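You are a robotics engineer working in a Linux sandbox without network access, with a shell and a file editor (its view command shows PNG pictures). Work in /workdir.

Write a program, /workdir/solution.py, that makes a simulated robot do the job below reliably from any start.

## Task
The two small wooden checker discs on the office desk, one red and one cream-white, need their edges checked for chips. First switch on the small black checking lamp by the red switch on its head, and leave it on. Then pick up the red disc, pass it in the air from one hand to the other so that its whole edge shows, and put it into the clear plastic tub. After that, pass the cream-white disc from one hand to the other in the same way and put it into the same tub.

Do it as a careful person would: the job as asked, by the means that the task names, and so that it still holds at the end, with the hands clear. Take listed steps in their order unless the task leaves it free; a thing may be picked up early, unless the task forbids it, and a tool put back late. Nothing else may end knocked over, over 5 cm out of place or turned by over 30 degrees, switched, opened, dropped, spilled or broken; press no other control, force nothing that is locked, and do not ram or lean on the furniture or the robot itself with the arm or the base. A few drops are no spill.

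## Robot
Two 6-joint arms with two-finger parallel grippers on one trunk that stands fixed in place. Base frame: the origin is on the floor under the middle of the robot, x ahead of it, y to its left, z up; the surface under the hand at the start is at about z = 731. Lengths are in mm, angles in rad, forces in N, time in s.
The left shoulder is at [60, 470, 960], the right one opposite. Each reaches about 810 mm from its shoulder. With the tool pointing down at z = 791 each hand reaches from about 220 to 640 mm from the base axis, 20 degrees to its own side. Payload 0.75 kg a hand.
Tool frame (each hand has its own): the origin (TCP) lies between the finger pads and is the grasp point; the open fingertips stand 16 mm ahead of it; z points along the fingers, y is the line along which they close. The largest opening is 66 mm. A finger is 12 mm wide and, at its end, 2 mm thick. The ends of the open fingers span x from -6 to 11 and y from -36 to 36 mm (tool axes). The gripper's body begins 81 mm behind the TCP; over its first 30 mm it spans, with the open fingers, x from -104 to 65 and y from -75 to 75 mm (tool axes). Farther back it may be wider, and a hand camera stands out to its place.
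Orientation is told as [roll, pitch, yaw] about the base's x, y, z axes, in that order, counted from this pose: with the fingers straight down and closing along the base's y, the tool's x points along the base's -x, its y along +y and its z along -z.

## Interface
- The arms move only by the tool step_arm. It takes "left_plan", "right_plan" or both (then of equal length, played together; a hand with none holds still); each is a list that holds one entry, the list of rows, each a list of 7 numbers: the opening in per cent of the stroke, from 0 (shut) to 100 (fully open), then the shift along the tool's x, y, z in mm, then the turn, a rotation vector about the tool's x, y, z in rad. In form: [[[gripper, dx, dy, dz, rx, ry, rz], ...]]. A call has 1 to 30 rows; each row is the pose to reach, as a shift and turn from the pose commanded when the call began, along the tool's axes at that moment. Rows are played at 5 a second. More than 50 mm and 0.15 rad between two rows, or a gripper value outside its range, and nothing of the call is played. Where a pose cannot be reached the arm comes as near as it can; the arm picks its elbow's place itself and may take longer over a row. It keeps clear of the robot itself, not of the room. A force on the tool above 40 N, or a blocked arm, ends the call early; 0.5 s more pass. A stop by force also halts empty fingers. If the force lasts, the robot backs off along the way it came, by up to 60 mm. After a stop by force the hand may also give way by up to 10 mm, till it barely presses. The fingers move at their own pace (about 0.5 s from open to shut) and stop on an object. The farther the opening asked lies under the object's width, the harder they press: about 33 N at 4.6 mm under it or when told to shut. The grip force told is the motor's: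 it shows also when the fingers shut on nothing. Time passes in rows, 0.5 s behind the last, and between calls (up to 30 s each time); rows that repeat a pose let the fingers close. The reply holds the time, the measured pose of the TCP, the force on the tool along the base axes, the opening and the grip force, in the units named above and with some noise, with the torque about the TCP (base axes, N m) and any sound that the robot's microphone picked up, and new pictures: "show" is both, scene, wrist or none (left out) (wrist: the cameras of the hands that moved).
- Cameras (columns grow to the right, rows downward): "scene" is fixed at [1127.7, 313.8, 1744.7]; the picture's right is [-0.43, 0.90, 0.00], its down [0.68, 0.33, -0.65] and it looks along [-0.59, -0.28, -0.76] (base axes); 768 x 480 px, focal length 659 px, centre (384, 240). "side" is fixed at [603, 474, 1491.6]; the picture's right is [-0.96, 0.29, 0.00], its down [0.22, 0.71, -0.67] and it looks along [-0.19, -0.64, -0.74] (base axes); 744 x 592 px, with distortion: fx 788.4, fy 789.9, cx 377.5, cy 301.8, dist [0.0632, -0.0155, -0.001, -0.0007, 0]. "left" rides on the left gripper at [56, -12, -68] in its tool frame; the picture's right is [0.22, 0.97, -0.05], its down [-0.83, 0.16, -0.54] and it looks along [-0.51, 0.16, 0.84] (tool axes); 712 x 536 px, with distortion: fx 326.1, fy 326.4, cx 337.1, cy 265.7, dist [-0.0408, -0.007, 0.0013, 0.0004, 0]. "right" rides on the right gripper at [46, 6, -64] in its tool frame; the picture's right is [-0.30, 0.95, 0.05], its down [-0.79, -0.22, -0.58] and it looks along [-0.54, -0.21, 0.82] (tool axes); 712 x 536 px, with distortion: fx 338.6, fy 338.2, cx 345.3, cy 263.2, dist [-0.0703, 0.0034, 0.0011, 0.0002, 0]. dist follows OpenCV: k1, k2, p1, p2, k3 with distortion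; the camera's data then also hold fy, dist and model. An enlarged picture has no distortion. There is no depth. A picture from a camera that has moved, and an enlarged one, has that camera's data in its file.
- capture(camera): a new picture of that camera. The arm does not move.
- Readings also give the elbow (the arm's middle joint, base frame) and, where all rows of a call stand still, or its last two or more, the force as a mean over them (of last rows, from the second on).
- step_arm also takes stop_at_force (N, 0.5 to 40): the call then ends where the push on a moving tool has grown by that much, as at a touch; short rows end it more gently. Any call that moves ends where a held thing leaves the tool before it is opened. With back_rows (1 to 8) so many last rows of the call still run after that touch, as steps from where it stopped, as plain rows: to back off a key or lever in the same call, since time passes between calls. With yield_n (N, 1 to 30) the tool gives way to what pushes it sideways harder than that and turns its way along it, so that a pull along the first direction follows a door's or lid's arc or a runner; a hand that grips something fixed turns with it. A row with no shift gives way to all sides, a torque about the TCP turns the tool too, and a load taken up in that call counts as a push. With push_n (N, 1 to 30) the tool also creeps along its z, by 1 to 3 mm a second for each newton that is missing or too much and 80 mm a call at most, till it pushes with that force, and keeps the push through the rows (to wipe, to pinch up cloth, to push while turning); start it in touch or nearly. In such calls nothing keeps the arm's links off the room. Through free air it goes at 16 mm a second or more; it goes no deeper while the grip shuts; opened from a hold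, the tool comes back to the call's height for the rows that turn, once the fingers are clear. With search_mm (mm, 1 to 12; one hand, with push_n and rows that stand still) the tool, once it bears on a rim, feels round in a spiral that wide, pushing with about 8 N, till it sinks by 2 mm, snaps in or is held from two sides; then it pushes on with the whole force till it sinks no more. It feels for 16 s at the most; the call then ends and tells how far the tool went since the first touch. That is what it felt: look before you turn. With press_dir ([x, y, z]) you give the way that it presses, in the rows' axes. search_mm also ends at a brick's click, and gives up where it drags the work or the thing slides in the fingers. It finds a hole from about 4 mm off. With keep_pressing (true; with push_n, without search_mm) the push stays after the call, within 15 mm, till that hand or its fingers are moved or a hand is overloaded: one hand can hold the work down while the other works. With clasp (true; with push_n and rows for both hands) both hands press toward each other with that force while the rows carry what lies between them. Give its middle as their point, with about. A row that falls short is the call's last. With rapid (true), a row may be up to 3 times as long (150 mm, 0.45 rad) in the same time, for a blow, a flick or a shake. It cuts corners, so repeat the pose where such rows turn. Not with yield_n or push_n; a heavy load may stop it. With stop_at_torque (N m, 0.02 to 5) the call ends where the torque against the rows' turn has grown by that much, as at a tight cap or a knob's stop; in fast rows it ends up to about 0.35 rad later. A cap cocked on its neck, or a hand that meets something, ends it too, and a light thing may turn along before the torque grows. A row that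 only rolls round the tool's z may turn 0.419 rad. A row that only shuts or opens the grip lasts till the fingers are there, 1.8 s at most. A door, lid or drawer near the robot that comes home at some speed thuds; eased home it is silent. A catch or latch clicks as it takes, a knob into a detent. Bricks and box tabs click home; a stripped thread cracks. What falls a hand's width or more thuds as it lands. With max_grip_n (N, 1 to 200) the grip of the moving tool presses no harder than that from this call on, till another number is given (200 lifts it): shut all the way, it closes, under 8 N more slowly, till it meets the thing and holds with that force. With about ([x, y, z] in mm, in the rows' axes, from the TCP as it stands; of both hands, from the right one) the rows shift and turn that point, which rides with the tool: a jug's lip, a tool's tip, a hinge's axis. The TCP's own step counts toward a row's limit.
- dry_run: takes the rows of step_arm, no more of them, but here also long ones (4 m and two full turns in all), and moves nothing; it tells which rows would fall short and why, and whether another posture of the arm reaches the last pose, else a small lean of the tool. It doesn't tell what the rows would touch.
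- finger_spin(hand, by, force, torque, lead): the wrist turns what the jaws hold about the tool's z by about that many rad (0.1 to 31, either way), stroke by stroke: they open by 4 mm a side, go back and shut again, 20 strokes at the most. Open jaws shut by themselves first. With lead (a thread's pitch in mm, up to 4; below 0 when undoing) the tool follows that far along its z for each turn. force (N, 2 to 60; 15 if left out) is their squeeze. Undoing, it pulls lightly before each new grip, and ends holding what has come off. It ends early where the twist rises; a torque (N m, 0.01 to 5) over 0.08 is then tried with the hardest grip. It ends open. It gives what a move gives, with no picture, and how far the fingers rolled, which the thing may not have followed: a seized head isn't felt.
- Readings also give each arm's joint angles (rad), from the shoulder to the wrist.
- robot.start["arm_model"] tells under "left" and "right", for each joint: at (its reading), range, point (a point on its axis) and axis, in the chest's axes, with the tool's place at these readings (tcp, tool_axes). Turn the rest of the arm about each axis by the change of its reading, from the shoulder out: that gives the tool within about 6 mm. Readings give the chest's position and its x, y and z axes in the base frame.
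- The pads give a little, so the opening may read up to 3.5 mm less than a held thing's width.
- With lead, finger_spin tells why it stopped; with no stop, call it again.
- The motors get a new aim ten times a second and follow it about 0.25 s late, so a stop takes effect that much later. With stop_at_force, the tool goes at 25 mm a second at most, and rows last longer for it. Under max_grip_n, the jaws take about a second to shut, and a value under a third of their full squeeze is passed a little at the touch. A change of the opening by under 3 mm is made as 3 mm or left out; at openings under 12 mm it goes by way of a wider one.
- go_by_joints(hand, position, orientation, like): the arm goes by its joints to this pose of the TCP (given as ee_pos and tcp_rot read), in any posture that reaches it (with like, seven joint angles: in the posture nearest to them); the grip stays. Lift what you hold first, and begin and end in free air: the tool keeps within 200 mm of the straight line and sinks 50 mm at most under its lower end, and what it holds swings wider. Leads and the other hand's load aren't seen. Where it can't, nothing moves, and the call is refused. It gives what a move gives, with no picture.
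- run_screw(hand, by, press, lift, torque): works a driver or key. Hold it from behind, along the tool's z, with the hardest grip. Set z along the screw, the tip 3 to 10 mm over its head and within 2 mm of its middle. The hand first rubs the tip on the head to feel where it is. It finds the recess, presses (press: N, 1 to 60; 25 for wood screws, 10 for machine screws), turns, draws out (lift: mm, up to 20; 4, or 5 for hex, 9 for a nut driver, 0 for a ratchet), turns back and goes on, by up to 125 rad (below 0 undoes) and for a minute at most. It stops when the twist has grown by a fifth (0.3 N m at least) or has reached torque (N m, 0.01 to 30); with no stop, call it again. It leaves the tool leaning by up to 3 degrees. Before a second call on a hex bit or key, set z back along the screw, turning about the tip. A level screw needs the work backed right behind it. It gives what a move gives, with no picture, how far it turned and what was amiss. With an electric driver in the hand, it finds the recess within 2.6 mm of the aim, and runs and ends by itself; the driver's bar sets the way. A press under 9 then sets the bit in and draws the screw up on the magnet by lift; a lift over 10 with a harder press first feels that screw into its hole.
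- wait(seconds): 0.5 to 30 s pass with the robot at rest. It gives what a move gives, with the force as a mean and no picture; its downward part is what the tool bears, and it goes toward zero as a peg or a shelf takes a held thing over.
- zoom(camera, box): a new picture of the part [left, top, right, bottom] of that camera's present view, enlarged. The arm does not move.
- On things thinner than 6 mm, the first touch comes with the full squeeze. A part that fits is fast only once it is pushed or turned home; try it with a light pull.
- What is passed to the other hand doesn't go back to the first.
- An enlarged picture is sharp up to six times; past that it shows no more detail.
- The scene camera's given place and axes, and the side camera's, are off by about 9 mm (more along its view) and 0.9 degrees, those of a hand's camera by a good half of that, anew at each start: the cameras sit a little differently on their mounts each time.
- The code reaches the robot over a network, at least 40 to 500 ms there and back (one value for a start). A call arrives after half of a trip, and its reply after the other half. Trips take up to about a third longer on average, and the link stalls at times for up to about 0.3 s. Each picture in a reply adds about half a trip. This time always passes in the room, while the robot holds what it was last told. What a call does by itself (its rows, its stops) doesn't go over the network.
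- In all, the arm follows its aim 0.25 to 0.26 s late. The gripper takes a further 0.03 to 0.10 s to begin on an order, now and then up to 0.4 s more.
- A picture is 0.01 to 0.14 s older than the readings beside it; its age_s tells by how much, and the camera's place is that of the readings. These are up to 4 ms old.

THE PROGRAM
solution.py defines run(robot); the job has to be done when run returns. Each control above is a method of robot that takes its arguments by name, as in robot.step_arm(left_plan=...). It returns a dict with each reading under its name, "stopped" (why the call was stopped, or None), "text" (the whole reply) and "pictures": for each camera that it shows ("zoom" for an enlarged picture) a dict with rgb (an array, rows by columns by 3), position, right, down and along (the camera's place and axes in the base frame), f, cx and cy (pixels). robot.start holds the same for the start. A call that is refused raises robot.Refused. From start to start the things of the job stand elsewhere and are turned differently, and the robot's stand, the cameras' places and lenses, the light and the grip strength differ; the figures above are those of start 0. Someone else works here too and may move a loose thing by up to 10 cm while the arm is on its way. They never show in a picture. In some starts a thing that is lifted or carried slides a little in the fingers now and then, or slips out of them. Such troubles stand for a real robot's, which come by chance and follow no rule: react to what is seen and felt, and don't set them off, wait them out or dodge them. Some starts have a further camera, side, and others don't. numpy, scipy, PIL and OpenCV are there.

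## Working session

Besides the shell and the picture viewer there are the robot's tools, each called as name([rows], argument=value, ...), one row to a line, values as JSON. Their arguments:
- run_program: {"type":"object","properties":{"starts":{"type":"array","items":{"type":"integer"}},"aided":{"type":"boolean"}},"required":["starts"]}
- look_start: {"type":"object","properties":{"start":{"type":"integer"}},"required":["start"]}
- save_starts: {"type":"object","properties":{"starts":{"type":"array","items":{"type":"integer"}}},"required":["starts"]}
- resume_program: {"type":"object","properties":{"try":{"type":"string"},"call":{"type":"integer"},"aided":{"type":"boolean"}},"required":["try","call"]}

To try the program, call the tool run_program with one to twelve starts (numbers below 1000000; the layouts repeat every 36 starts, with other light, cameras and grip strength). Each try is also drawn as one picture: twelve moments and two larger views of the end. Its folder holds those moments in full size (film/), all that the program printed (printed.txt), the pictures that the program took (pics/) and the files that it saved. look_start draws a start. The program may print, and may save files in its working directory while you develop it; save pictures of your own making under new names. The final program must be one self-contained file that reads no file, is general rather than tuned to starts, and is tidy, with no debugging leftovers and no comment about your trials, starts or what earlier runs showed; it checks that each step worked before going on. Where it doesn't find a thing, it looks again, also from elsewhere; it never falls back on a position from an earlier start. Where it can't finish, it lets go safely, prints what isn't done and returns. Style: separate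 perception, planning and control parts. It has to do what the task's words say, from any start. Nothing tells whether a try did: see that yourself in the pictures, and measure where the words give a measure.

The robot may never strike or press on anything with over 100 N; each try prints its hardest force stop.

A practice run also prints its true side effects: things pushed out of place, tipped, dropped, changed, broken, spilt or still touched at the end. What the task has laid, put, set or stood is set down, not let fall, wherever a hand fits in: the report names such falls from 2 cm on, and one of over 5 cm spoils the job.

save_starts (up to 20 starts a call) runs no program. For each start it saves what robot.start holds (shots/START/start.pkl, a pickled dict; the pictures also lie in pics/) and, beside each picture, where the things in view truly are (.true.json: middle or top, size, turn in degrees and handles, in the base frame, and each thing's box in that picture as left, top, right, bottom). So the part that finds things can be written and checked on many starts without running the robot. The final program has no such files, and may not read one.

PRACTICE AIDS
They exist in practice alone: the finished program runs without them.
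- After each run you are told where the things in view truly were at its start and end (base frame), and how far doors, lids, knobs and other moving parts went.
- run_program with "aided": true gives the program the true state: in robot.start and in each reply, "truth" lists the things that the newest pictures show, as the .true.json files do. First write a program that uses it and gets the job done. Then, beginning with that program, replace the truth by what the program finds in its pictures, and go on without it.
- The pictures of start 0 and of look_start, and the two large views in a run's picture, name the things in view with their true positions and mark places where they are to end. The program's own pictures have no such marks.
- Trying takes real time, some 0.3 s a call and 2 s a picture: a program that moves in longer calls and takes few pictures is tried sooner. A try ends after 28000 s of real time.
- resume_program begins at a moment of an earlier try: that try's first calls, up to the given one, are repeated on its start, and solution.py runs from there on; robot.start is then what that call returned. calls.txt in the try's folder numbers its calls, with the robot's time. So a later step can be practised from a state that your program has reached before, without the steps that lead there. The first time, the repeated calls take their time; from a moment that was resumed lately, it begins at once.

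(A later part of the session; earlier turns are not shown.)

```bash
cd /workdir && cat dev/p4_control.py
```

```text
# ======================================================================================
# Control
# ======================================================================================

class Refused(StepFailed):
    """A move was not begun."""


class Stopped(StepFailed):
    """A move ended early."""


def read_tool(reply, hand):
    axes = Rotation.from_euler("xyz", reply[f"{hand}_tcp_rot"]).as_matrix() @ POINTING_DOWN
    return Pose(reply[f"{hand}_ee_pos"], axes)


def read_joints(reply, hand):
    """The six joints' readings, refined by the tool's pose, which is told more finely."""
    tool, coarse = read_tool(reply, hand), np.delete(reply[f"{hand}_joint angles"], 2)

    def misfit(joints):
        error = tool.inverse() @ ideal_tool(hand, joints)
        return np.r_[error.position / 0.03, turn_vector(error.axes) / 0.0005]

    return robust_fit(misfit, coarse, coarse, np.full(6, 0.01), (1e6, 1e6))


def friction_band(joints):
    """Middle and half width of the range in which a joint's command may lead it without moving it."""
    upper_reach = (about_y(joints[1]) @ UPPER_ARM)[0]
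    load = (25 * upper_reach + 13.4 * FOREARM * np.sin(joints[1] + joints[2])) / 1000
    middle = np.array([0, -4.15 - 2.7 * load, -4.25, 0, 0, 0])
    half_width = np.array([2.2, 8.85 + 1.3 * abs(load), 7.25, 2.5, 2.7, 2.0])
    return middle / 1000, half_width / 1000


class Arm:
    """Drives one arm by joint postures, making up for the sag and the friction of its joints."""

    FAST, STEADY, GENTLE = 34.0, 18.0, 7.0
    LEVERAGE = np.array([600, 600, 450, 150, 200, 60])
    HARDEST_WRIST_LEAD = 0.08
    LONG_REACH = 1.25
    PAD_GIVE = 1.5

    def __init__(self, robot, hand, calibration):
        self.robot, self.hand, self.calibration = robot, hand, calibration
        self._read(robot.start)
        self.commanded, self.opening = self.joints, self.gap
        self.load = self.last_held = None

    @property
    def model(self):
        return self.calibration.models[self.hand]

    @property
    def tool(self):
        return self.model.tool(self.joints)

    @property
    def held(self):
        """The disc in the fingers, in the base frame; load is the same in the tool's frame."""
        return self.load.at(self.tool @ self.load.pose)

    def miss(self, goal):
        """How far the fingertips are from where this posture has them."""
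        tips = corners([FINGERTIP[0]], (-20, 20), [FINGERTIP[2]])
        return np.linalg.norm(self.tool.place(tips) - self.model.tool(goal).place(tips), axis=1).max()

    def take_command(self):
        """Command the present pose outright, as all later moves count from the pose commanded before."""
        command = self.joints + friction_band(self.joints)[0]
        tool = ideal_tool(self.hand, command)
        self._call("go_by_joints", command, hand=self.hand, position=tool.position.tolist(),
                   orientation=Rotation.from_matrix(tool.axes @ POINTING_DOWN).as_euler("xyz").tolist(),
                   like=np.insert(command, 2, 0).tolist())

    def follow(self, path, pace):
        """Move through the postures, by at most pace mm in a row.

        At a long reach the joints' friction alone can pass for a push; a move that is stopped there goes on.
        """
        for tries_left in (2, 1, 0):
            try:
                return self._play(self._commands(path, pace))
            except Stopped:
                if not tries_left or self.joints[2] > self.LONG_REACH:
                    raise
                path = path[np.argmin([self.miss(joints) for joints in path]):]
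                pace = min(pace, self.STEADY) * 0.7

    def settle(self, goal, tolerance, tries=4):
        """Correct the command until the arm is at the goal, without bearing hard on what stops it."""
        for _ in range(tries):
            if self.miss(goal) < tolerance:
                break
            error, lead = goal - self.joints, self.commanded - self.joints
            middle, half_width = friction_band(goal)
            needed = middle + 0.8 * np.sign(error) * half_width
            lead = np.where((error * (lead - needed) > 0) | (np.arange(6) > 2), lead, needed)
            bound = half_width + [0.008, 0.008, 0.008, 0.016, 0.016, 0.016]
            lead = np.clip(lead, middle - bound, middle + bound)
            self._play([np.where(np.abs(error) * self.LEVERAGE > tolerance / 3, goal + lead, self.commanded)] * 2)
        return self.miss(goal)

    def pry_up(self, height):
        """Raise the fingertips against a lever until it clicks, they are at this height, or they press too hard.

        Only the wrist moves, because the friction of the big joints would count toward the force limit.
        """
        for _ in range(14):
            missing = height - self.tool.place(FINGERTIP)[2]
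            if missing < 1.5 or np.linalg.norm((self.commanded - self.joints)[3:5]) > self.HARDEST_WRIST_LEAD:
                return
            _, wrist, tool = arm_links(self.hand, self.commanded)
            axes = turn(unit(np.cross(tool.axes[:, 2], UP)) * min(missing, 8) / WRIST_TO_TCP) @ tool.axes
            command = min(ideal_joints(self.hand, Pose(wrist + WRIST_TO_TCP * axes[:, 2], axes)),
                          key=lambda joints: np.abs(joints - self.commanded).sum())
            reply = self._play([(self.commanded + command) / 2, command, command])
            if "click" in str(reply.get("heard")):
                return

    def set_opening(self, gap):
        """Move the fingers, and wait for them."""
        self.opening = float(np.clip(gap, 0, FULL_GAP))
        self._play([self.commanded] * 5)

    def grip(self, disc):
        """Shut the fingers on the disc; if they miss it, they open again."""
        held, opening = self.tool.inverse() @ disc.pose, self.opening
        load = disc.at(held.shifted([0, -held.position[1], 0]))
        with suppress(Stopped):
            self.set_opening(0)
        if abs(self.gap + self.PAD_GIVE - grip_width(load)) > 4:
            self.set_opening(opening)
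            raise StepFailed(f"the {self.hand} hand missed the {disc.colour} disc")
        self.load = load

    def let_go(self, gap):
        self.last_held, self.load = self.held, None
        self.set_opening(gap)

    def view(self):
        reply = self._play([self.commanded], show="wrist")
        return self.calibration.place(View(reply["pictures"][self.hand], self.hand, self.joints, self.gap))

    def update(self):
        self._play([self.commanded])

    def _commands(self, path, pace):
        """One command for each row, with a soft start and end; each leads its posture by the joints' friction."""
        path = np.array([self.joints, *path])
        gone = np.r_[0, np.cumsum([self._stride(a, b) + 1e-6 for a, b in zip(path, path[1:])])]
        count = int(gone[-1] / pace) + 3
        speeds = np.minimum(np.minimum(np.arange(1, count + 1), np.arange(count, 0, -1)), 3)
        marks = gone[-1] * speeds.cumsum() / speeds.sum()
        resting = np.ptp(path, axis=0) * self.LEVERAGE < 0.3
        lead = np.where(resting, friction_band(self.joints)[0], self.commanded - self.joints)
        commands, previous = [], self.joints
        for joints in np.transpose([np.interp(marks, gone, column) for column in path.T]):
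            middle, half_width = friction_band(joints)
            moving = np.abs(joints - previous) * self.LEVERAGE > 0.3
            lead = np.where(moving, middle + np.sign(joints - previous) * half_width, lead)
            previous = np.where(moving, joints, previous)
            commands.append(joints + lead)
        return commands + commands[-1:]

    def _stride(self, first, second):
        """The tool's way between two postures; a turn counts as the shift that takes as long."""
        step = ideal_tool(self.hand, first).inverse() @ ideal_tool(self.hand, second)
        return max(np.linalg.norm(step.position), 310 * np.linalg.norm(turn_vector(step.axes)),
                   200 * np.abs(second - first).max())

    def _play(self, commands, **options):
        steps = [self.commanded]
        for command in commands:
            steps += list(np.linspace(steps[-1], command, int(self._stride(steps[-1], command) / 43) + 2)[1:])
        for first in range(1, len(steps), 30):
            batch = steps[first:first + 30]
            origin = ideal_tool(self.hand, self.commanded).inverse()
            moves = [origin @ ideal_tool(self.hand, joints) for joints in batch]
            rows = [np.r_[100 * self.opening / FULL_GAP, move.position, turn_vector(move.axes)].tolist()
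                    for move in moves]
            reply = self._call("step_arm", batch[-1], **{f"{self.hand}_plan": [rows]}, **options)
        return reply

    def _call(self, control, command, **arguments):
        try:
            reply = getattr(self.robot, control)(**arguments)
        except self.robot.Refused as refusal:
            raise Refused(f"the {self.hand} arm refused a move: {refusal}") from refusal
        self._read(reply)
        stopped = reply["stopped"] or (self._astray(command) and f"the {self.hand} arm did not get where it was sent")
        self.commanded = self.joints if stopped else command
        if stopped and control == "step_arm":
            with suppress(Refused, Stopped):
                self.take_command()
        if self.load and self.gap < 2.5:
            self.let_go(0)
            raise StepFailed(f"the {self.last_held.colour} disc slipped from the {self.hand} hand")
        if stopped:
            raise Stopped(stopped)
        return reply

    def _astray(self, command):
        """Whether the arm is much farther from its command than sag and friction explain."""
        middle, half_width = friction_band(self.joints)
        lead = np.clip(command - self.joints, middle - half_width, middle + half_width)
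        return self._stride(self.joints + lead, command) > 55

    def _read(self, reply):
        self.joints = read_joints(reply, self.hand)
        self.gap = min(reply[f"{self.hand}_finger_gap"], FULL_GAP)


class Station:
    """Both arms together with what is known of the things round them; moves them without collisions."""

    TRAVEL_HEIGHT = 205.0

    def __init__(self, robot):
        self.robot = robot
        self.calibration = Calibration({hand: read_tool(robot.start, hand).inverse()
                                        @ given_pose(robot.start["pictures"][hand]) for hand in HANDS})
        self.arms = {hand: Arm(robot, hand, self.calibration) for hand in HANDS}
        self.things = {}

    @property
    def desk_z(self):
        return self.calibration.desk_z

    def free_spot(self, hand):
        """A place on the bare desk that this hand reaches with ease."""
        spot = self.calibration.bare_desk()
        outward = level(spot - SHOULDER[hand])
        return spot - unit(outward) * max(0.0, np.linalg.norm(outward) - 670)

    def space(self, hand, gap=None, at=None, alone=False):
        """A hand's workspace; the thing that it works at, and with alone the other arm, are no obstacles."""
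        arm, other = self.arms[hand], self.arms[OTHER[hand]]
        obstacles = [*TRUNK, *(thing for name, thing in self.things.items() if name not in (at, "lamp"))]
        lamp, support_z = self.things.get("lamp"), -np.inf
        if lamp is None:
            obstacles.append(Level(self.desk_z + Lamp.PIVOT_HEIGHT + 20))
        elif at in COLOURS:
            support_z = self.things[at].points()[:, 2].min()
            obstacles += [part for part in (*lamp.parts, lamp.lever) if part.points()[:, 2].max() > support_z + 8]
        else:
            obstacles += [Level(self.desk_z), *(lamp.parts if at == "lamp" else [lamp])]
        if not alone:
            obstacles.append(Workspace(other.model, other.gap, []).body(other.joints))
        return Workspace(arm.model, max(arm.gap, arm.opening) if gap is None else gap, obstacles, arm.load, support_z)

    def travel(self, hand, goal, height=None):
        """Go to a posture; unless a height over the desk is given, long ways lead over all that stands on it."""
        arm, space = self.arms[hand], self.space(hand)
        if height is None:
            way = np.linalg.norm(level(space.tip(goal) - space.tip(arm.joints)))
            height = self.TRAVEL_HEIGHT if way > 150 else 0.0
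        arm.follow(space.route(arm.joints, goal, self.desk_z + height), Arm.STEADY if arm.load else Arm.FAST)
        if arm.miss(goal) > 4:
            with suppress(Refused):
                arm.take_command()
            self.glide(hand, goal)

    def glide(self, hand, goal, pace=Arm.GENTLE):
        """Go straight to a posture close by."""
        arm = self.arms[hand]
        arm.follow(self.space(hand).line(arm.joints, goal) or [goal], pace)

    def dip(self, hand, goal):
        """Go up or down to a posture with the elbow at rest, as at a long reach its friction passes for a push."""
        arm = self.arms[hand]
        arm.follow([np.r_[goal[:2], arm.joints[2], goal[3:]]], Arm.GENTLE)

    def draw_back(self, hand, length, rise=0.0):
        """Pull the hand back along its fingers, and up."""
        arm = self.arms[hand]
        shift = rise * UP - length * arm.tool.axes[:, 2]
        goal = arm.model.joints(arm.tool.shifted(shift), arm.joints)
        if goal is None or np.abs(goal - arm.joints).max() > 1.0:
            goal = self.space(hand).with_tip_at(arm.joints, arm.tool.place(FINGERTIP) + shift)
        self.glide(hand, goal, 1.5 * Arm.GENTLE)

    def park(self, hand):
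        goal = parked_posture(self.arms[hand].model)
        if self.arms[hand].miss(goal) > 40:
            self.travel(hand, goal)

    def look(self, hand, target, viewpoint):
        """Views of the target from about this viewpoint: one, or none if the hand can't get there."""
        arm, goal = self.arms[hand], viewing_posture(self.space(hand), target, viewpoint)
        if goal is None:
            return []
        if not arm.load:
            arm.opening = FULL_GAP
        self.travel(hand, goal)
        return [arm.view()]

    def overviews(self, fresh=True):
        """Views of the fixed cameras, new or from the start."""
        cameras = [name for name in self.robot.start["pictures"] if name not in HANDS]
        return [View((self.robot.capture(camera=name) if fresh else self.robot.start)["pictures"][name])
                for name in cameras]
```

```bash
cd /workdir && cat dev/p5_job.py; cat dev/harness.py; cat n.sh build.sh dev/ed.py
```

```text
# ======================================================================================
# The job: looking
# ======================================================================================

FINDERS = {"lamp": find_lamps, **{colour: partial(find_lying_discs, colour) for colour in COLOURS}, "tub": find_tubs}


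def nearer_hand(point):
    return min(HANDS, key=lambda hand: np.linalg.norm(point - SHOULDER[hand]))


def need(plan, what):
    if plan is None:
        raise StepFailed(f"found no way to {what}")
    return plan


class Scout:
    """Takes the cameras where they are needed, and keeps the station's knowledge of the things up to date."""

    SURE_SCORE = {"lamp": 0.9, "red": 1.6, "white": 1.6, "tub": 1.35}
    SURVEY = (Viewpoint(260, 0, 290, -0.9), Viewpoint(120, 90, 320, -0.4), Viewpoint(170, 0, 250),
              Viewpoint(120, -90, 320, 0.4), Viewpoint(300, 0, 250, 0.9))
    WIDE = (Viewpoint(200, 70, 340), Viewpoint(200, -70, 340))
    CARRYING = (Viewpoint(70, 40, 260, aim=0.15), Viewpoint(70, -40, 260, aim=0.15))
    STEEP = (Viewpoint(30, 50, 260, aim=0.45), Viewpoint(30, -50, 260, aim=0.45))
    OVERHEAD = (Viewpoint(0, 30, 240, 2.3, 0.85), Viewpoint(0, -30, 240, 2.3, 0.85))

    def __init__(self, station):
        self.station, self.arms, self.things = station, station.arms, station.things

    def survey(self):
        """Calibrate both arms over the desk, and find all the things."""
        overviews = self.station.overviews(fresh=False)
        guesses = {name: [sighting.thing for sighting in self._sightings(name, overviews, 60)[:2]] for name in FINDERS}
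        if guesses["lamp"]:
            self.things["lamp"] = guesses["lamp"][0]
        ahead = np.array([480.0, 0.0, self.station.desk_z])
        discs = [disc.position for disc in guesses["red"][:1]]
        discs += [disc.position for disc in guesses["white"]
                  if discs and np.linalg.norm(disc.position - discs[0]) < 400][:1]
        views = self._calibrate([np.mean([*discs, ahead], axis=0), ahead + [30, -130, 0], ahead + [0, 130, 0]])
        for name in FINDERS:
            if name == "tub" or not self._recognise(name, views):
                self.search(name, [thing.position for thing in guesses[name]])

    def search(self, name, hints, known=None):
        """Find a thing; a disc that is known from before may also lie tilted or on top of something."""
        for hand, place in self._places_to_look(name, hints):
            views = self._look(hand, place, self.CARRYING if self.arms[hand].load else self.WIDE)
            if self._recognise(name, views, known):
                return
        raise StepFailed(f"cannot find the {name}" + " disc" * (name in COLOURS))

    def inspect_lamp(self, hand, standoff):
        """Find the lever anew from two places in front of it; tells how much of the lamp's light they show."""
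        arm, space, views = self.arms[hand], self.station.space(hand), []
        tips = arm.model.tool(standoff).place(FINGERTIP + [(0, 0, -70), (0, 45, -20), (0, -45, -20)]) + 15 * UP
        farther = max((space.with_tip_at(standoff, tip) for tip in tips),
                      key=lambda joints: (allowed(joints), min(space.clearance(joints), 20)))
        for goal in (farther, standoff):
            self.station.travel(hand, goal)
            views.append(arm.view())
        lamp, matched = fit_lamp(views, self.things["lamp"])
        if matched < 0.5:
            self.search("lamp", [self.things["lamp"].position])
            raise StepFailed("the lamp's switch was not where it was expected")
        self.things["lamp"] = lamp
        return sum(map(glow, views))

    def recheck_disc(self, hand, colour):
        """Find a disc anew from where the hand stands, or else wherever it is."""
        known = self.things[colour]
        found = find_discs_like(self.arms[hand].view(), known)
        if found and np.linalg.norm(found[0].thing.position - known.position) < 130:
            self.things[colour] = found[0].thing
        else:
            self.search(colour, [known.position], known)

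    def recheck_tub(self, hand):
        """Find the tub and the held disc anew from over the tub; tells how far they have moved against each other."""
        arm, tub = self.arms[hand], self.things["tub"]
        load, view = arm.load, arm.view()
        self._fit_load(arm, [view])
        view.occluders = [*view.occluders, Convex(arm.held.points())]
        found, matched = fit_tub([view], tub, 0.002)
        if matched > 0.6:
            self.things["tub"] = found
            return found.position - tub.position - arm.tool.axes @ (arm.load.position - load.position)
        elsewhere = [s.thing for s in find_tubs(view, self.station.desk_z) if s.score > 0.7]
        if elsewhere:
            self.things["tub"] = Tub(elsewhere[0].position, tub.scale)
        else:
            self.search("tub", [tub.position])
        return None

    def recheck_load(self, hand):
        """Measure, with both hands' cameras, how the disc sits in this hand."""
        self._fit_load(self.arms[hand], [arm.view() for arm in self.arms.values()])

    def look_into_tub(self, hand, disc):
        """The disc as it lies in the tub; None if it is not there."""
        for viewpoints in (self.STEEP, self.OVERHEAD):
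            tub = self.things["tub"]
            views = self._look(hand, tub.position, viewpoints)
            found, matched = fit_tub(views, tub, 0.002) if views else (tub, 1.0)
            if matched < 0.6:
                self.search("tub", [tub.position])
                continue
            self.things["tub"] = found
            lying = find_disc_in_tub(views, found, disc)
            if lying:
                return next((s.thing for s in find_fallen_discs(views, lying, self.station.desk_z, 20)), lying)
        return None

    def _calibrate(self, middles):
        """Calibrate over the first of these places where that works; gives the views that it took there."""
        for middle in middles:
            views = [view for hand in HANDS[::-1] for view in self._look(hand, middle, self.SURVEY)]
            if {view.hand for view in views} == set(HANDS):
                if min(self.station.calibration.survey(views, middle).values()) >= 60:
                    return views
        raise StepFailed("cannot calibrate the arms")

    def _look(self, hand, place, viewpoints):
        self.station.park(OTHER[hand])
        return [view for viewpoint in viewpoints for view in self.station.look(hand, place, viewpoint)]

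    def _places_to_look(self, name, hints):
        """Hands and places: first the hints, then what the fixed cameras now suggest, then all over the desk."""
        yield from ((nearer_hand(place), place) for place in hints)
        for hand in HANDS:
            if not self.arms[hand].load:
                self.station.park(hand)
        suggested = [sighting.thing.position for sighting in self._sightings(name, self.station.overviews(), 60)[:3]]
        yield from ((nearer_hand(place), place) for place in suggested)
        yield from ((OTHER[nearer_hand(place)], place) for place in hints)
        all_over = corners((400, 650), (0, -300, 300, 620), [self.station.desk_z])
        yield from ((nearer_hand(place), place) for place in all_over)

    def _sightings(self, name, views, spacing):
        return agreed([s for view in views for s in FINDERS[name](view, self.station.desk_z)], spacing)

    def _recognise(self, name, views, known=None):
        """Take note of the thing if several hand views agree on it; tells whether they do."""
        found = [s for s in self._sightings(name, views, 14)[:1] if s.score >= self.SURE_SCORE[name]]
        if found:
            fit = {"lamp": fit_lamp, "tub": fit_tub}.get(name, fit_resting_disc)
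            found = [fit(views, found[0].thing)]
        elif known:
            found = [s for s in find_fallen_discs(views, known, self.station.desk_z, 300) if self._rests(s.thing)]
        if found:
            self.things[name] = found[0].thing
        return bool(found)

    def _rests(self, disc):
        """Whether the desk or the lamp would bear a disc that lay like this."""
        points = disc.points()
        return -6 < points[:, 2].min() - self.station.desk_z < 13 or abs(self.things["lamp"].distance(points).min()) < 7

    def _fit_load(self, holder, views):
        fingers = [body for arm in self.arms.values() for body in finger_bodies(arm.tool, arm.gap)]
        load, score = fit_held_disc(views, holder.tool, holder.load, fingers)
        if score > 0.65:
            holder.load = load


# ======================================================================================
# The job: doing
# ======================================================================================

class Job:
    """The task's steps; each one is checked, and taken up again from where it went wrong."""

    ATTEMPTS = 6

    def __init__(self, robot):
        self.station = Station(robot)
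        self.scout = Scout(self.station)
        self.arms, self.things = self.station.arms, self.station.things
        self.unlit_glow = None
        self.hand_for, self.passed, self.in_tub = {}, set(), {}

    def run(self):
        steps = [("finding the things", self.prepare), ("switching on the lamp", self.switch_on_lamp)]
        steps += [(f"passing the {colour} disc over and into the tub", partial(self.move_disc, colour))
                  for colour in COLOURS]
        while steps and self.attempt(*steps[0]):
            steps.pop(0)
        undone = [name for name, _ in steps]
        for hand in HANDS:
            name = f"getting the {hand} hand clear"
            if not self.attempt(name, partial(self.clear_away, hand)):
                undone.append(name)
        print("Not done: " + "; ".join(undone) if undone else "The lamp is on and both discs are in the tub.")

    def attempt(self, name, step):
        """Try a step until it works; tells whether it did."""
        for _ in range(self.ATTEMPTS):
            try:
                step()
                return True
            except (StepFailed, ValueError, cv2.error) as trouble:
                print(f"While {name}: {trouble}")
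                self.recover()
        return False

    def recover(self):
        """Draw the hands back from what they worked at, an empty one first, and open the empty ones."""
        for arm in sorted(self.arms.values(), key=lambda arm: arm.load is not None):
            with suppress(StepFailed):
                if self.station.space(arm.hand).clearance(arm.joints) < 20:
                    self.station.draw_back(arm.hand, 70)
                arm.set_opening(0 if arm.load else FULL_GAP)

    def prepare(self):
        for arm in self.arms.values():
            with suppress(Refused):
                arm.take_command()
        self.scout.survey()

    def switch_on_lamp(self):
        """Flip the lever up with shut fingers, and see that it stays up and the lamp shines."""
        station = self.station
        spaces = [station.space(hand, 0.0, "lamp", alone=True) for hand in HANDS]
        hand, axes, (standoff, _, _) = need(plan_flip(spaces, self.things["lamp"]), "reach the lamp's switch")
        arm = self.arms[hand]
        station.park(OTHER[hand])
        light = self.scout.inspect_lamp(hand, standoff)
        repeated = self.unlit_glow is not None
        if not repeated:
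            self.unlit_glow = light
        tools = flip_tools(self.things["lamp"], axes)
        standoff, under = need(chain(arm.model, tools[:2], arm.joints), "get under the lamp's switch")
        arm.set_opening(0)
        station.glide(hand, under)
        arm.settle(under, 1.5)
        arm.pry_up(tools[2].place(FINGERTIP)[2] + 4 * repeated)
        station.glide(hand, under)
        station.glide(hand, standoff)
        arm.set_opening(FULL_GAP)
        shines = self.scout.inspect_lamp(hand, standoff) > self.unlit_glow + 200
        lever_up = self.things["lamp"].lever_angle > 0
        if not (any if repeated else all)((shines, lever_up)):
            raise StepFailed("the lamp does not seem to be on")

    def move_disc(self, colour):
        """Do what is left of picking this disc up, passing it over and putting it into the tub.

        Once passed, it stays with the second hand, even if that has to pick it up again.
        """
        if colour not in self.things and not self.arms[self.hand_for[colour]].load:
            self.trace(colour)
        if colour in self.things:
            if colour not in self.passed:
                self.hand_for[colour] = OTHER[nearer_hand(self.things["tub"].position)]
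            self.pick_up(colour, self.hand_for[colour])
        if colour not in self.passed:
            self.pass_over(colour, self.hand_for[colour])
        if colour not in self.in_tub:
            self.put_in_tub(self.hand_for[colour])
            self.trace(colour)
        if colour not in self.in_tub:
            raise StepFailed(f"the {colour} disc has not ended in the tub")

    def trace(self, colour):
        """Find out where a disc has ended that has left the fingers."""
        hand = self.hand_for[colour]
        disc = self.arms[hand].last_held
        near_tub = np.linalg.norm(level(disc.position - self.things["tub"].position)) < 120
        lying = near_tub and self.scout.look_into_tub(hand, disc)
        if lying:
            self.things[colour] = lying
        else:
            self.scout.search(colour, [level(disc.position) + self.station.desk_z * UP], disc)
        if colour in self.passed and self.things["tub"].contains(self.things[colour].position):
            self.in_tub[colour] = self.things.pop(colour)

    def pick_up(self, colour, hand):
        """Take the disc by its edge; where it is out of this hand's reach, the other one first shoves it nearer."""
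        for _ in range(5):
            if self.reach_round(colour, hand, plan_grasp):
                self.arms[hand].grip(self.things[colour])
                del self.things[colour]
                self.station.draw_back(hand, 15, 45)
                return
            self.shove(colour, OTHER[hand], self.station.free_spot(hand))
        raise StepFailed(f"the {colour} disc stays out of the {hand} hand's reach")

    def shove(self, colour, hand, toward):
        arm = self.arms[hand]
        postures = need(self.reach_round(colour, hand, partial(plan_shove, toward=toward)), f"reach the {colour} disc")
        disc, start = self.things[colour], arm.tool.position
        arm.follow(postures[2:-1], Arm.GENTLE)
        self.things[colour] = disc.at(disc.pose.shifted(level(arm.tool.position - start)))
        self.station.glide(hand, postures[-1])
        self.scout.recheck_disc(hand, colour)

    def reach_round(self, colour, hand, planner):
        """Put the open fingers round the disc as it lies now; gives the planner's postures, if it has any."""
        station, arm = self.station, self.arms[hand]
        for looks in range(6):
            disc = self.things[colour]
            postures = planner(station.space(hand, grasp_gap(disc), colour, alone=True), disc, arm.joints)
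            if postures is None:
                return None
            if looks and arm.miss(postures[0]) < 8:
                station.glide(hand, postures[1])
                arm.settle(postures[1], 1.2)
                return postures
            station.park(OTHER[hand])
            arm.opening = grasp_gap(disc)
            station.travel(hand, postures[0])
            self.scout.recheck_disc(hand, colour)
        raise StepFailed(f"cannot get over the {colour} disc")

    def pass_over(self, colour, giver):
        """Let the other hand pinch the disc's faces, which leaves free the part of its edge that was held."""
        station, taker = self.station, OTHER[giver]
        giving, taking = self.arms[giver], self.arms[taker]
        plan = need(plan_handover(station.space(giver, alone=True), station.space(taker, PINCH_GAP, alone=True),
                                  giving.load, station.calibration.bare_desk() + 85 * UP), "bring the hands together")
        station.park(taker)
        station.travel(giver, plan.giving, 60)
        taking.opening = PINCH_GAP
        station.travel(taker, plan.taking)
        for standoff in (28, 0):
            self.scout.recheck_load(giver)
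            tools = pinch_tools(giving.tool, giving.load, plan.side, [standoff])
            goal = need(chain(taking.model, tools, taking.joints), "take the disc over")[0]
            station.glide(taker, goal)
            taking.settle(goal, 1.3 + standoff / 10)
        giving.update()
        taking.grip(giving.held)
        self.hand_for[colour] = taker
        self.passed.add(colour)
        giving.let_go(grasp_gap(giving.load))
        station.draw_back(giver, 70)
        self.scout.recheck_load(taker)

    def put_in_tub(self, hand):
        """Lower the held disc into the tub, wherever that stands by then, and let it go."""
        station, arm = self.station, self.arms[hand]
        station.park(OTHER[hand])
        over, inside = self.get_over_tub(hand)
        station.glide(hand, over)
        station.dip(hand, inside)
        arm.let_go(release_gap(arm.load))
        station.dip(hand, over)

    def get_over_tub(self, hand):
        """Carry the disc to where the camera confirms the tub beneath it; gives the postures over and in it."""
        station, arm = self.station, self.arms[hand]
        for _ in range(5):
            space = station.space(hand, release_gap(arm.load), "tub", alone=True)
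            tools = need(plan_release(space, self.things["tub"], self.in_tub.values(), arm.load), "reach into the tub")
            station.travel(hand, chain(arm.model, tools)[0], self.things["tub"].height + 35)
            shift = self.scout.recheck_tub(hand)
            if shift is not None and np.linalg.norm(shift) < 6:
                postures = chain(arm.model, [tool.shifted(shift) for tool in tools], arm.joints)
                if postures:
                    return postures
        raise StepFailed("cannot get over the tub")

    def clear_away(self, hand):
        """Lay down on the bare desk what the hand still holds, and park it."""
        station, arm = self.station, self.arms[hand]
        if arm.load:
            station.park(OTHER[hand])
            over, down = need(plan_set_down(station.space(hand), arm.load, station.free_spot(hand)), "lay the disc down")
            station.travel(hand, over)
            station.glide(hand, down)
            arm.let_go(release_gap(arm.load))
            station.glide(hand, over)
        station.park(hand)


def run(robot):
    Job(robot).run()


# ---------------- development harness (not part of the final program) ----------------
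import pickle as _pickle, traceback as _tb, time as _time, copy as _copy, sys as _sys
np.set_printoptions(precision=1, suppress=True, linewidth=220)
_LOG, _NOTES, _ST = [], [], {"call": 0, "clock": 0, "truth": None}
def _note(*a): _NOTES.append("%3d %5.1f " % (_ST["call"], _ST["clock"]) + " ".join(str(x) for x in a))
def _plain(x):
    if isinstance(x, View):
        d = {k: v for k, v in x.__dict__.items() if k not in ("_features",)}
        return ("@", "View", _plain(d))
    if isinstance(x, tuple) and hasattr(x, "_fields"): return ("@t", type(x).__name__, [_plain(v) for v in x])
    if isinstance(x, (list, tuple, type({}.values()))): return [_plain(v) for v in x]
    if isinstance(x, dict): return {k: _plain(v) for k, v in x.items()}
    if callable(x): return None
    if type(x).__name__ in globals() and hasattr(x, "__dict__"): return ("@", type(x).__name__, _plain(x.__dict__))
    return x
def _short(x):
    if hasattr(x, "giving"): return "%s %s" % (np.degrees(x.giving).astype(int), np.degrees(x.taking).astype(int))
    if isinstance(x, list) and x and isinstance(x[0], np.ndarray) and len(x) > 1: return "q%s" % np.round(np.degrees(x[1])).astype(int)
    if isinstance(x, list): return "[" + ", ".join(_short(v) for v in x[:3]) + "]"
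    if isinstance(x, Sighting): return "%.2f %s" % (x.score, _short(x.thing))
    if isinstance(x, Disc): return "%s %s r%.1f n%s" % (x.colour, x.position, x.radius, np.round(100 * x.pose.axes[:, 2]).astype(int))
    if isinstance(x, Tub): return "tub %s s%.3f" % (x.position, x.scale)
    if isinstance(x, Lamp): return "lamp %s f%.1f a%.1f" % (x.position, np.degrees(x.facing), np.degrees(x.lever_angle))
    if hasattr(x, "_fields") and hasattr(x, "axes"):
        return "%s az%.0f tilt%.0f yz%.2f q%s" % (getattr(x, "hand", ""), np.degrees(heading(x.axes[:, 2])), np.degrees(np.arccos(-x.axes[2, 2])), x.axes[2, 1], np.round(np.degrees(x.postures[1])).astype(int))
    if isinstance(x, Pose): return "%s az%.0f tilt%.0f xz%.2f yz%.2f" % (x.position, np.degrees(heading(x.axes[:, 2])), np.degrees(np.arccos(-x.axes[2, 2])), x.axes[2, 0], x.axes[2, 1])
    if isinstance(x, float): return "%.2f" % x
    return str(x)[:150].replace("\n", " ")
def _spy(name, quiet=False):
    f = globals()[name]
    def g(*a, **k):
        depth = _ST.get("depth", 0); _ST["depth"] = depth + 1; t = _time.process_time()
        try: r = f(*a, **k)
        finally: _ST["depth"] = depth
        if depth == 0:
            _LOG.append((name, _ST["call"], _plain(a), _plain(k), _plain(r), _ST["truth"]))
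            if not quiet or r: _note("  #%d" % (len(_LOG) - 1), name, _short(r), "(%.1fs)" % (_time.process_time() - t))
        return r
    globals()[name] = g
    for k, v in FINDERS.items():
        if v is f: FINDERS[k] = g
for _n in list(globals()):
    if _n.startswith(("find_", "fit_", "plan_")) and _n not in ("find_edges", "fit_outlines"): _spy(_n, _n.startswith("find_"))
def _trace(cls, name, after=None):
    f = getattr(cls, name)
    def g(self, *a, **k):
        if after is None: _note(">", name, *[x for x in a if isinstance(x, str)])
        r = f(self, *a, **k)
        if after: _note("  " + name, after(self, r, *a, **k))
        return r
    setattr(cls, name, g)
for _c in [c for n, c in globals().items() if n in ("Job", "Scout", "Hands", "Handling")]:
    for _n, _f in list(vars(_c).items()):
        if callable(_f) and not _n.startswith("__") and _n not in ("_sightings", "_places_to_look", "_fit_load", "_recognise"): _trace(_c, _n)
def _err(s, goal): return "%s miss %.1f d%s dq%s tip%s" % (s.hand, s.miss(goal), s.tool.place(FINGERTIP) - s.model.tool(goal).place(FINGERTIP), 1000 * (s.joints - goal), s.tool.place(FINGERTIP) - s.calibration.desk_z * UP) + " F%s" % _ST.get(s.hand)
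_trace(Arm, "follow", lambda s, r, path, *a, **k: _err(s, path[-1]))
_trace(Arm, "settle", lambda s, r, goal, *a, **k: _err(s, goal))
_trace(Arm, "set_opening", lambda s, r, g, *a, **k: "%s %.1f -> %.1f" % (s.hand, g, s.gap))
_trace(Calibration, "survey", lambda s, r, v, m: (_LOG.append(("survey", _ST["call"], _plain([v, m, s.models]), {}, r, _ST["truth"])), "#%d %s desk %.1f" % (len(_LOG) - 1, r, s.desk_z))[1])
_pry = Arm.pry_up
def _pry2(s, h):
    _ST["pry"] = (s, h)
    try: return _pry(s, h)
    finally: _ST["pry"] = None
Arm.pry_up = _pry2
_call0 = Arm._call
def _call1(s, *a, **k):
    r = _call0(s, *a, **k)
    if _ST.get("pry"): _note("  pry %.1f" % (s.tool.place(FINGERTIP)[2] - _ST["pry"][1]), s.tool.place(FINGERTIP)[:2], 1000 * (s.commanded - s.joints), _ST[s.hand], {k: v for k, v in r.items() if "sound" in k or "hear" in k})
    return r
Arm._call = _call1
class _Robot:
    def __init__(s, r): s.r, s.start, s.Refused = r, r.start, r.Refused
    def __getattr__(s, name):
        def g(**k):
            r = getattr(s.r, name)(**k); _ST["call"] += 1; _ST["clock"] = r.get("clock", _ST["clock"])
            if r.get("pictures"):
                _ST["truth"] = r.get("truth")
                for o in r.get("truth") or []:
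                    if o["name"] == "checker" or "tub" in o["name"]:
                        p = np.array(o["centre"]); seen = _ST.setdefault("seen", [])
                        if all(np.linalg.norm(p - q) > 2.5 for q in seen): seen.append(p); _note("TRUE", o["name"][-7:], p)
            for h in HANDS:
                if h + "_contact_force" in r: _ST[h] = np.round(r[h + "_contact_force"]).astype(int)
            head = r["text"].split("clock:")[0].strip()
            if r["stopped"] or (head not in _ST.setdefault("heads", set()) and not _ST["heads"].add(head) and len(head) > 25): _note("!!", r["stopped"], "|", head[:400].replace("\n", " "))
            return r
        return g
_print = print
def print(*a): _ST["np"] = _ST.get("np", 0) + 1; (_ST["np"] < 4 or not str(a[0]).startswith("While")) and _print(" ".join(map(str, a))[:170]); _note("PRINT", *a)
_run = run
def run(robot):
    try: _run(_Robot(robot))
    except Exception:
        print(_tb.format_exc()[-250:]); _note(_tb.format_exc()[-600:])
    open("notes.txt", "w").write("\n".join(_NOTES) + "\n"); _pickle.dump(_LOG, open("log.pkl", "wb"))
    print("calls", _ST["call"], "clock", _ST["clock"])
#!/bin/bash
# n.sh dir [from] [to] [regex]
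awk -v a=${2:-0} -v b=${3:-9999} '$1>=a && $1<=b' /workdir/runs/$1/notes.txt | grep -E "${4:-.}" | sed 's/dq\[[^]]*\]//; s/n\[  0   0 100\]//g; s/([0-9.]*s)$//; s/  */ /g' | cut -c1-${W:-170}
#!/bin/bash
cd /workdir; cat dev/p[0-9]_*.py > solution.py
[ "$1" = final ] || cat dev/harness.py $1 >> solution.py
python3 -c "import solution"
def sub(s,a,b):
    assert a in s,a
    return s.replace(a,b)
def cut(s,a,b,new):
    i=s.index(a);j=s.index(b,i) if b else len(s);return s[:i]+new+s[j:]
import glob
class F:
    def __init__(s,n):s.p=glob.glob(f'/workdir/dev/{n}*.py')[0];s.s=open(s.p).read()
    def sub(s,a,b):s.s=sub(s.s,a,b);open(s.p,'w').write(s.s);return s
    def cut(s,a,b,n):s.s=cut(s.s,a,b,n);open(s.p,'w').write(s.s);return s
```

```bash
cd /workdir && W=200 ./n.sh 017_start12 85 175 | head -70
```

```text
 85 222.0 follow left miss 1.9 d[-0.8 0.2 1.6] tip[567.6 261.5 185.2] F[24 -9 1]
 86 223.1 TRUE checker [656. 164. 741.]
 87 225.5 follow left miss 3.0 d[0.5 1.2 2.7] tip[534.5 202.4 190.4] F[ 21 -15 2]
 88 226.6 #58 fit_tub 1.00 tub [641.2 168.1 731.2] s1.086 
 88 226.6 #59 find_disc_in_tub red [656.4 165.1 740.2] r15.1 
 88 226.6 #60 find_fallen_discs [1.00 red [657.4 164.1 741.7] r15.1 n[11 -4 99]] 
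 88 226.6 > attempt passing the white disc over and into the tub
 88 226.6 > move_disc white
 88 226.6 > pick_up white right
 88 226.6 > reach_round white right
 88 226.6 #61 plan_grasp q[ 40 32 119 24 1 -24] 
 89 230.7 follow left miss 1.4 d[-0.5 -0.2 -1.3] tip[280.1 363.2 297.6] F[ 8 -6 8]
 90 234.7 follow right miss 1.8 d[-1.7 0.3 0.1] tip[ 394.3 -192.3 37.6] F[-8 -6 6]
 90 234.7 > recheck_disc right white
 91 235.8 #62 find_discs_like [0.96 white [ 410.7 -181.3 735.7] r15.7 ] 
 91 235.8 #63 plan_grasp q[ 40 32 119 28 1 -27] 
 93 242.7 PRINT While passing the white disc over and into the tub: the right arm did not get where it was sent
 93 242.7 > recover
 94 244.7 set_opening left 66.0 -> 65.9
 95 247.6 follow right miss 1.2 d[0.5 0.9 0.6] tip[ 383.8 -199.8 65.4] F[ 9 8 -10]
 96 250.2 set_opening right 66.0 -> 65.9
 96 250.2 > move_disc white
 96 250.2 > pick_up white right
 96 250.2 > reach_round white right
 96 250.2 #64 plan_grasp q[ 40 32 119 28 1 -27] 
 97 252.0 follow right miss 2.0 d[-1. 1.6 -0.8] tip[ 395.8 -191.2 36.8] F[-8 -8 7]
 97 252.0 > recheck_disc right white
 98 253.1 #65 find_discs_like [0.96 white [ 410.5 -181.3 735.7] r15.7 ] 
 98 253.1 #66 plan_grasp q[ 40 32 119 27 1 -27] 
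100 259.9 PRINT While passing the white disc over and into the tub: the right arm did not get where it was sent
100 259.9 > recover
101 261.9 set_opening left 66.0 -> 65.9
102 264.8 follow right miss 2.3 d[ 0.5 -0.1 2.2] tip[ 384.7 -200.8 67.2] F[ 10 7 -10]
103 267.4 set_opening right 66.0 -> 65.9
103 267.4 > move_disc white
103 267.4 > pick_up white right
103 267.4 > reach_round white right
103 267.4 #67 plan_grasp q[ 40 32 119 27 1 -27] 
104 269.2 follow right miss 1.5 d[-1.3 -0.2 -0.5] tip[ 395.3 -193. 37.1] F[-9 -8 6]
104 269.2 > recheck_disc right white
105 270.3 #68 find_discs_like [0.94 white [ 410.6 -181.3 735.7] r15.6 ] 
105 270.3 #69 plan_grasp q[ 40 32 119 27 1 -27] 
107 277.4 PRINT While passing the white disc over and into the tub: the right arm did not get where it was sent
107 277.4 > recover
108 279.4 set_opening left 66.0 -> 65.9
109 282.3 follow right miss 1.2 d[0.7 0. 0.9] tip[ 384.8 -201. 65.7] F[11 7 -9]
110 284.9 set_opening right 66.0 -> 65.9
110 284.9 > move_disc white
110 284.9 > pick_up white right
110 284.9 > reach_round white right
110 284.9 #70 plan_grasp q[ 40 32 119 27 1 -27] 
111 286.7 follow right miss 1.2 d[-0.9 -0.7 -0.2] tip[ 395.7 -193.4 37.4] F[-8 -7 6]
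111 286.7 > recheck_disc right white
112 287.9 #71 find_discs_like [0.94 white [ 410.4 -181.6 735.7] r15.6 ] 
112 287.9 #72 plan_grasp q[ 40 32 119 26 1 -25] 
114 294.4 PRINT While passing the white disc over and into the tub: the right arm did not get where it was sent
114 294.4 > recover
115 296.3 set_opening left 66.0 -> 65.9
116 299.3 follow right miss 1.3 d[0.8 0. 1. ] tip[ 385.3 -201.1 65.9] F[ 9 7 -10]
117 301.8 set_opening right 66.0 -> 65.9
117 301.8 > move_disc white
117 301.8 > pick_up white right
117 301.8 > reach_round white right
117 301.8 #73 plan_grasp q[ 40 32 119 26 1 -25] 
118 303.7 follow right miss 1.4 d[-1.3 -0.2 0. ] tip[ 395.3 -193.2 37.6] F[-8 -8 8]
118 303.7 > recheck_disc right white
119 304.8 #74 find_discs_like [0.94 white [ 410.5 -181.4 735.7] r15.5 ] 
119 304.8 #75 plan_grasp q[ 40 32 119 26 1 -26] 
121 311.2 PRINT While passing the white disc over and into the tub: the right arm did not get where it was sent
121 311.2 > recover
```

```bash
cd /workdir && W=170 ./n.sh 017_start13 45 85 | head -60; sed -n 28,50p dev/p3_planning.py
```

```text
 45 92.0 set_opening right 66.0 -> 65.8
 45 92.0 > inspect_lamp right
 46 93.8 follow right miss 1.6 d[-1.1 -0.5 -1. ] tip[496.6 -59.8 137.8] F[ 8 14 -13]
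 48 96.3 follow right miss 3.3 d[-0.2 0.5 3.2] tip[567.4 -61.5 124.6] F[-10 -14 9]
 49 97.0 #47 fit_lamp 0.94 lamp [626.8 -78.6 885.3] f129.0 a28.0 
 49 97.0 > attempt passing the red disc over and into the tub
 49 97.0 > move_disc red
 49 97.0 > pick_up red right
 49 97.0 > reach_round red right
 49 97.0 #48 plan_grasp q[ 49 28 125 80 15 -121] 
 50 103.1 follow right miss 1.4 d[ 0.4 -0.1 1.4] tip[ 293.7 -143. 38.9] F[-7 -8 7]
 50 103.1 > recheck_disc right red
 51 103.8 > search red
 51 103.8 > _look right
 52 107.9 follow right miss 1.6 d[ 0.1 0.3 -1.5] tip[ 190.7 -213.9 271.9] F[ 3 3 -9]
 54 111.1 follow right miss 1.0 d[0.8 0.4 0.1] tip[ 280. -270.4 268.5] F[-10 -5 -6]
 55 111.8 #50 find_discs_like [1.00 red [ 296.5 -124.3 741.5] r15.2 ] 
 55 111.8 #51 find_discs_like [1.00 red [ 293.4 -124.8 741.5] r14.8 ] 
 55 111.8 #52 fit_resting_disc 1.00 red [ 294.8 -124.6 741.5] r14.9 
 55 111.8 #53 plan_grasp q[ 49 28 125 80 15 -121] 
 56 115.1 follow right miss 1.4 d[0.5 0.7 1. ] tip[ 294. -141.8 38.5] F[-7 -9 6]
 56 115.1 > recheck_disc right red
 57 115.9 > search red
 57 115.9 > _look right
 58 119.9 follow right miss 0.8 d[-0.5 0.3 -0.5] tip[ 190.3 -213.6 272.9] F[ 3 4 -6]
 60 123.0 follow right miss 1.1 d[ 0.8 -0. 0.6] tip[ 280.2 -270.5 268.9] F[-7 -4 -3]
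 61 123.8 #55 find_discs_like [1.00 red [ 296.1 -124.5 741.5] r15.2 ] 
 61 123.8 #56 find_discs_like [1.00 red [ 293.8 -125.3 741.5] r14.9 ] 
 61 123.8 #57 fit_resting_disc 1.00 red [ 294.9 -124.8 741.5] r15.0 
 61 123.8 #58 plan_grasp q[ 49 28 125 80 15 -121] 
 62 126.8 follow right miss 1.0 d[ 0.6 -0.2 0.7] tip[ 294.2 -142.9 38.2] F[-6 -8 8]
 62 126.8 > recheck_disc right red
 63 127.5 > search red
 63 127.5 > _look right
 64 131.6 follow right miss 0.7 d[-0. -0.6 -0.1] tip[ 190.8 -214.7 273.3] F[ 2 3 -8]
 66 134.7 follow right miss 0.3 d[-0.1 0. -0.1] tip[ 279.3 -270.7 268.2] F[-9 -5 -5]
 67 135.5 #60 find_discs_like [1.00 red [ 296.4 -124.4 741.5] r15.2 ] 
 67 135.5 #61 find_discs_like [1.00 red [ 293.4 -124.2 741.5] r14.9 ] 
 67 135.5 #62 fit_resting_disc 1.00 red [ 294.8 -124.4 741.5] r14.9 
 67 135.5 #63 plan_grasp q[ 49 28 125 80 15 -121] 
 68 138.5 follow right miss 1.3 d[-0. 0.5 1.2] tip[ 293.5 -141.8 38.7] F[-5 -8 7]
 68 138.5 > recheck_disc right red
 69 139.2 > search red
 69 139.2 > _look right
 70 143.2 follow right miss 1.7 d[-0.3 -0.3 -1.7] tip[ 190.5 -214. 271.8] F[ 3 3 -9]
 72 146.4 follow right miss 1.1 d[ 0.4 -0.9 0.4] tip[ 279.7 -271.1 268.7] F[-11 -6 -6]
 73 147.1 #65 find_discs_like [1.00 red [ 296.3 -124.6 741.5] r15.0 ] 
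 73 147.1 #66 find_discs_like [1.00 red [ 293.6 -124.3 741.5] r14.9 ] 
 73 147.1 #67 fit_resting_disc 1.00 red [ 294.9 -124.4 741.5] r14.9 
 73 147.1 #68 plan_grasp q[ 49 28 125 80 15 -121] 
 74 150.1 follow right miss 1.7 d[0.5 0.7 1.4] tip[ 294.1 -141.6 38.9] F[-6 -8 7]
 74 150.1 > recheck_disc right red
 75 150.9 > search red
 75 150.9 > _look right
 76 154.9 follow right miss 1.9 d[-0.9 -0.9 -1.2] tip[ 190. -214.6 272.2] F[ 2 2 -8]
 78 158.1 follow right miss 0.6 d[ 0.1 -0. 0.5] tip[ 279.6 -270.3 268.8] F[-10 -6 -7]
 79 158.8 #70 find_discs_like [1.00 red [ 296.1 -124.2 741.5] r15.1 ] 
 79 158.8 #71 find_discs_like [1.00 red [ 293.4 -125.1 741.5] r14.9 ] 
 79 158.8 #72 fit_resting_disc 1.00 red [ 294.8 -124.6 741.5] r14.9 
 79 158.8 #73 plan_grasp q[ 49 28 125 80 15 -121] 
    return float(np.clip(1 - room / [0.2, 0.1, 0.5, 1.2, 0.2, 0.8], 0, 1) @ [1, 1, 3, 1, 1, 1])


class Workspace:
    """One arm among the obstacles it has to keep clear of; only its fingers may go down to the height support_z."""

    MARGIN = 30.0

    def __init__(self, model, gap, obstacles, load=None, support_z=-np.inf):
        self.model, self.hand, self.obstacles, self.support_z = model, model.hand, obstacles, support_z
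        self.hand_spheres = hand_spheres(model, gap, load)

    def tip(self, joints):
        return self.model.tool(joints).place(FINGERTIP)

    def body(self, joints):
        elbow, wrist, tool = self.model.links(joints)
        return Spheres(np.vstack([tool.place(self.hand_spheres.centres), np.linspace(wrist, elbow, 7)]),
                       np.r_[self.hand_spheres.radii, np.full(7, 40)])

    def clearance(self, joints):
        body = self.body(joints)
        over_support = (body.centres[:, 2] - body.radii)[body.radii > 0].min() - self.support_z
```

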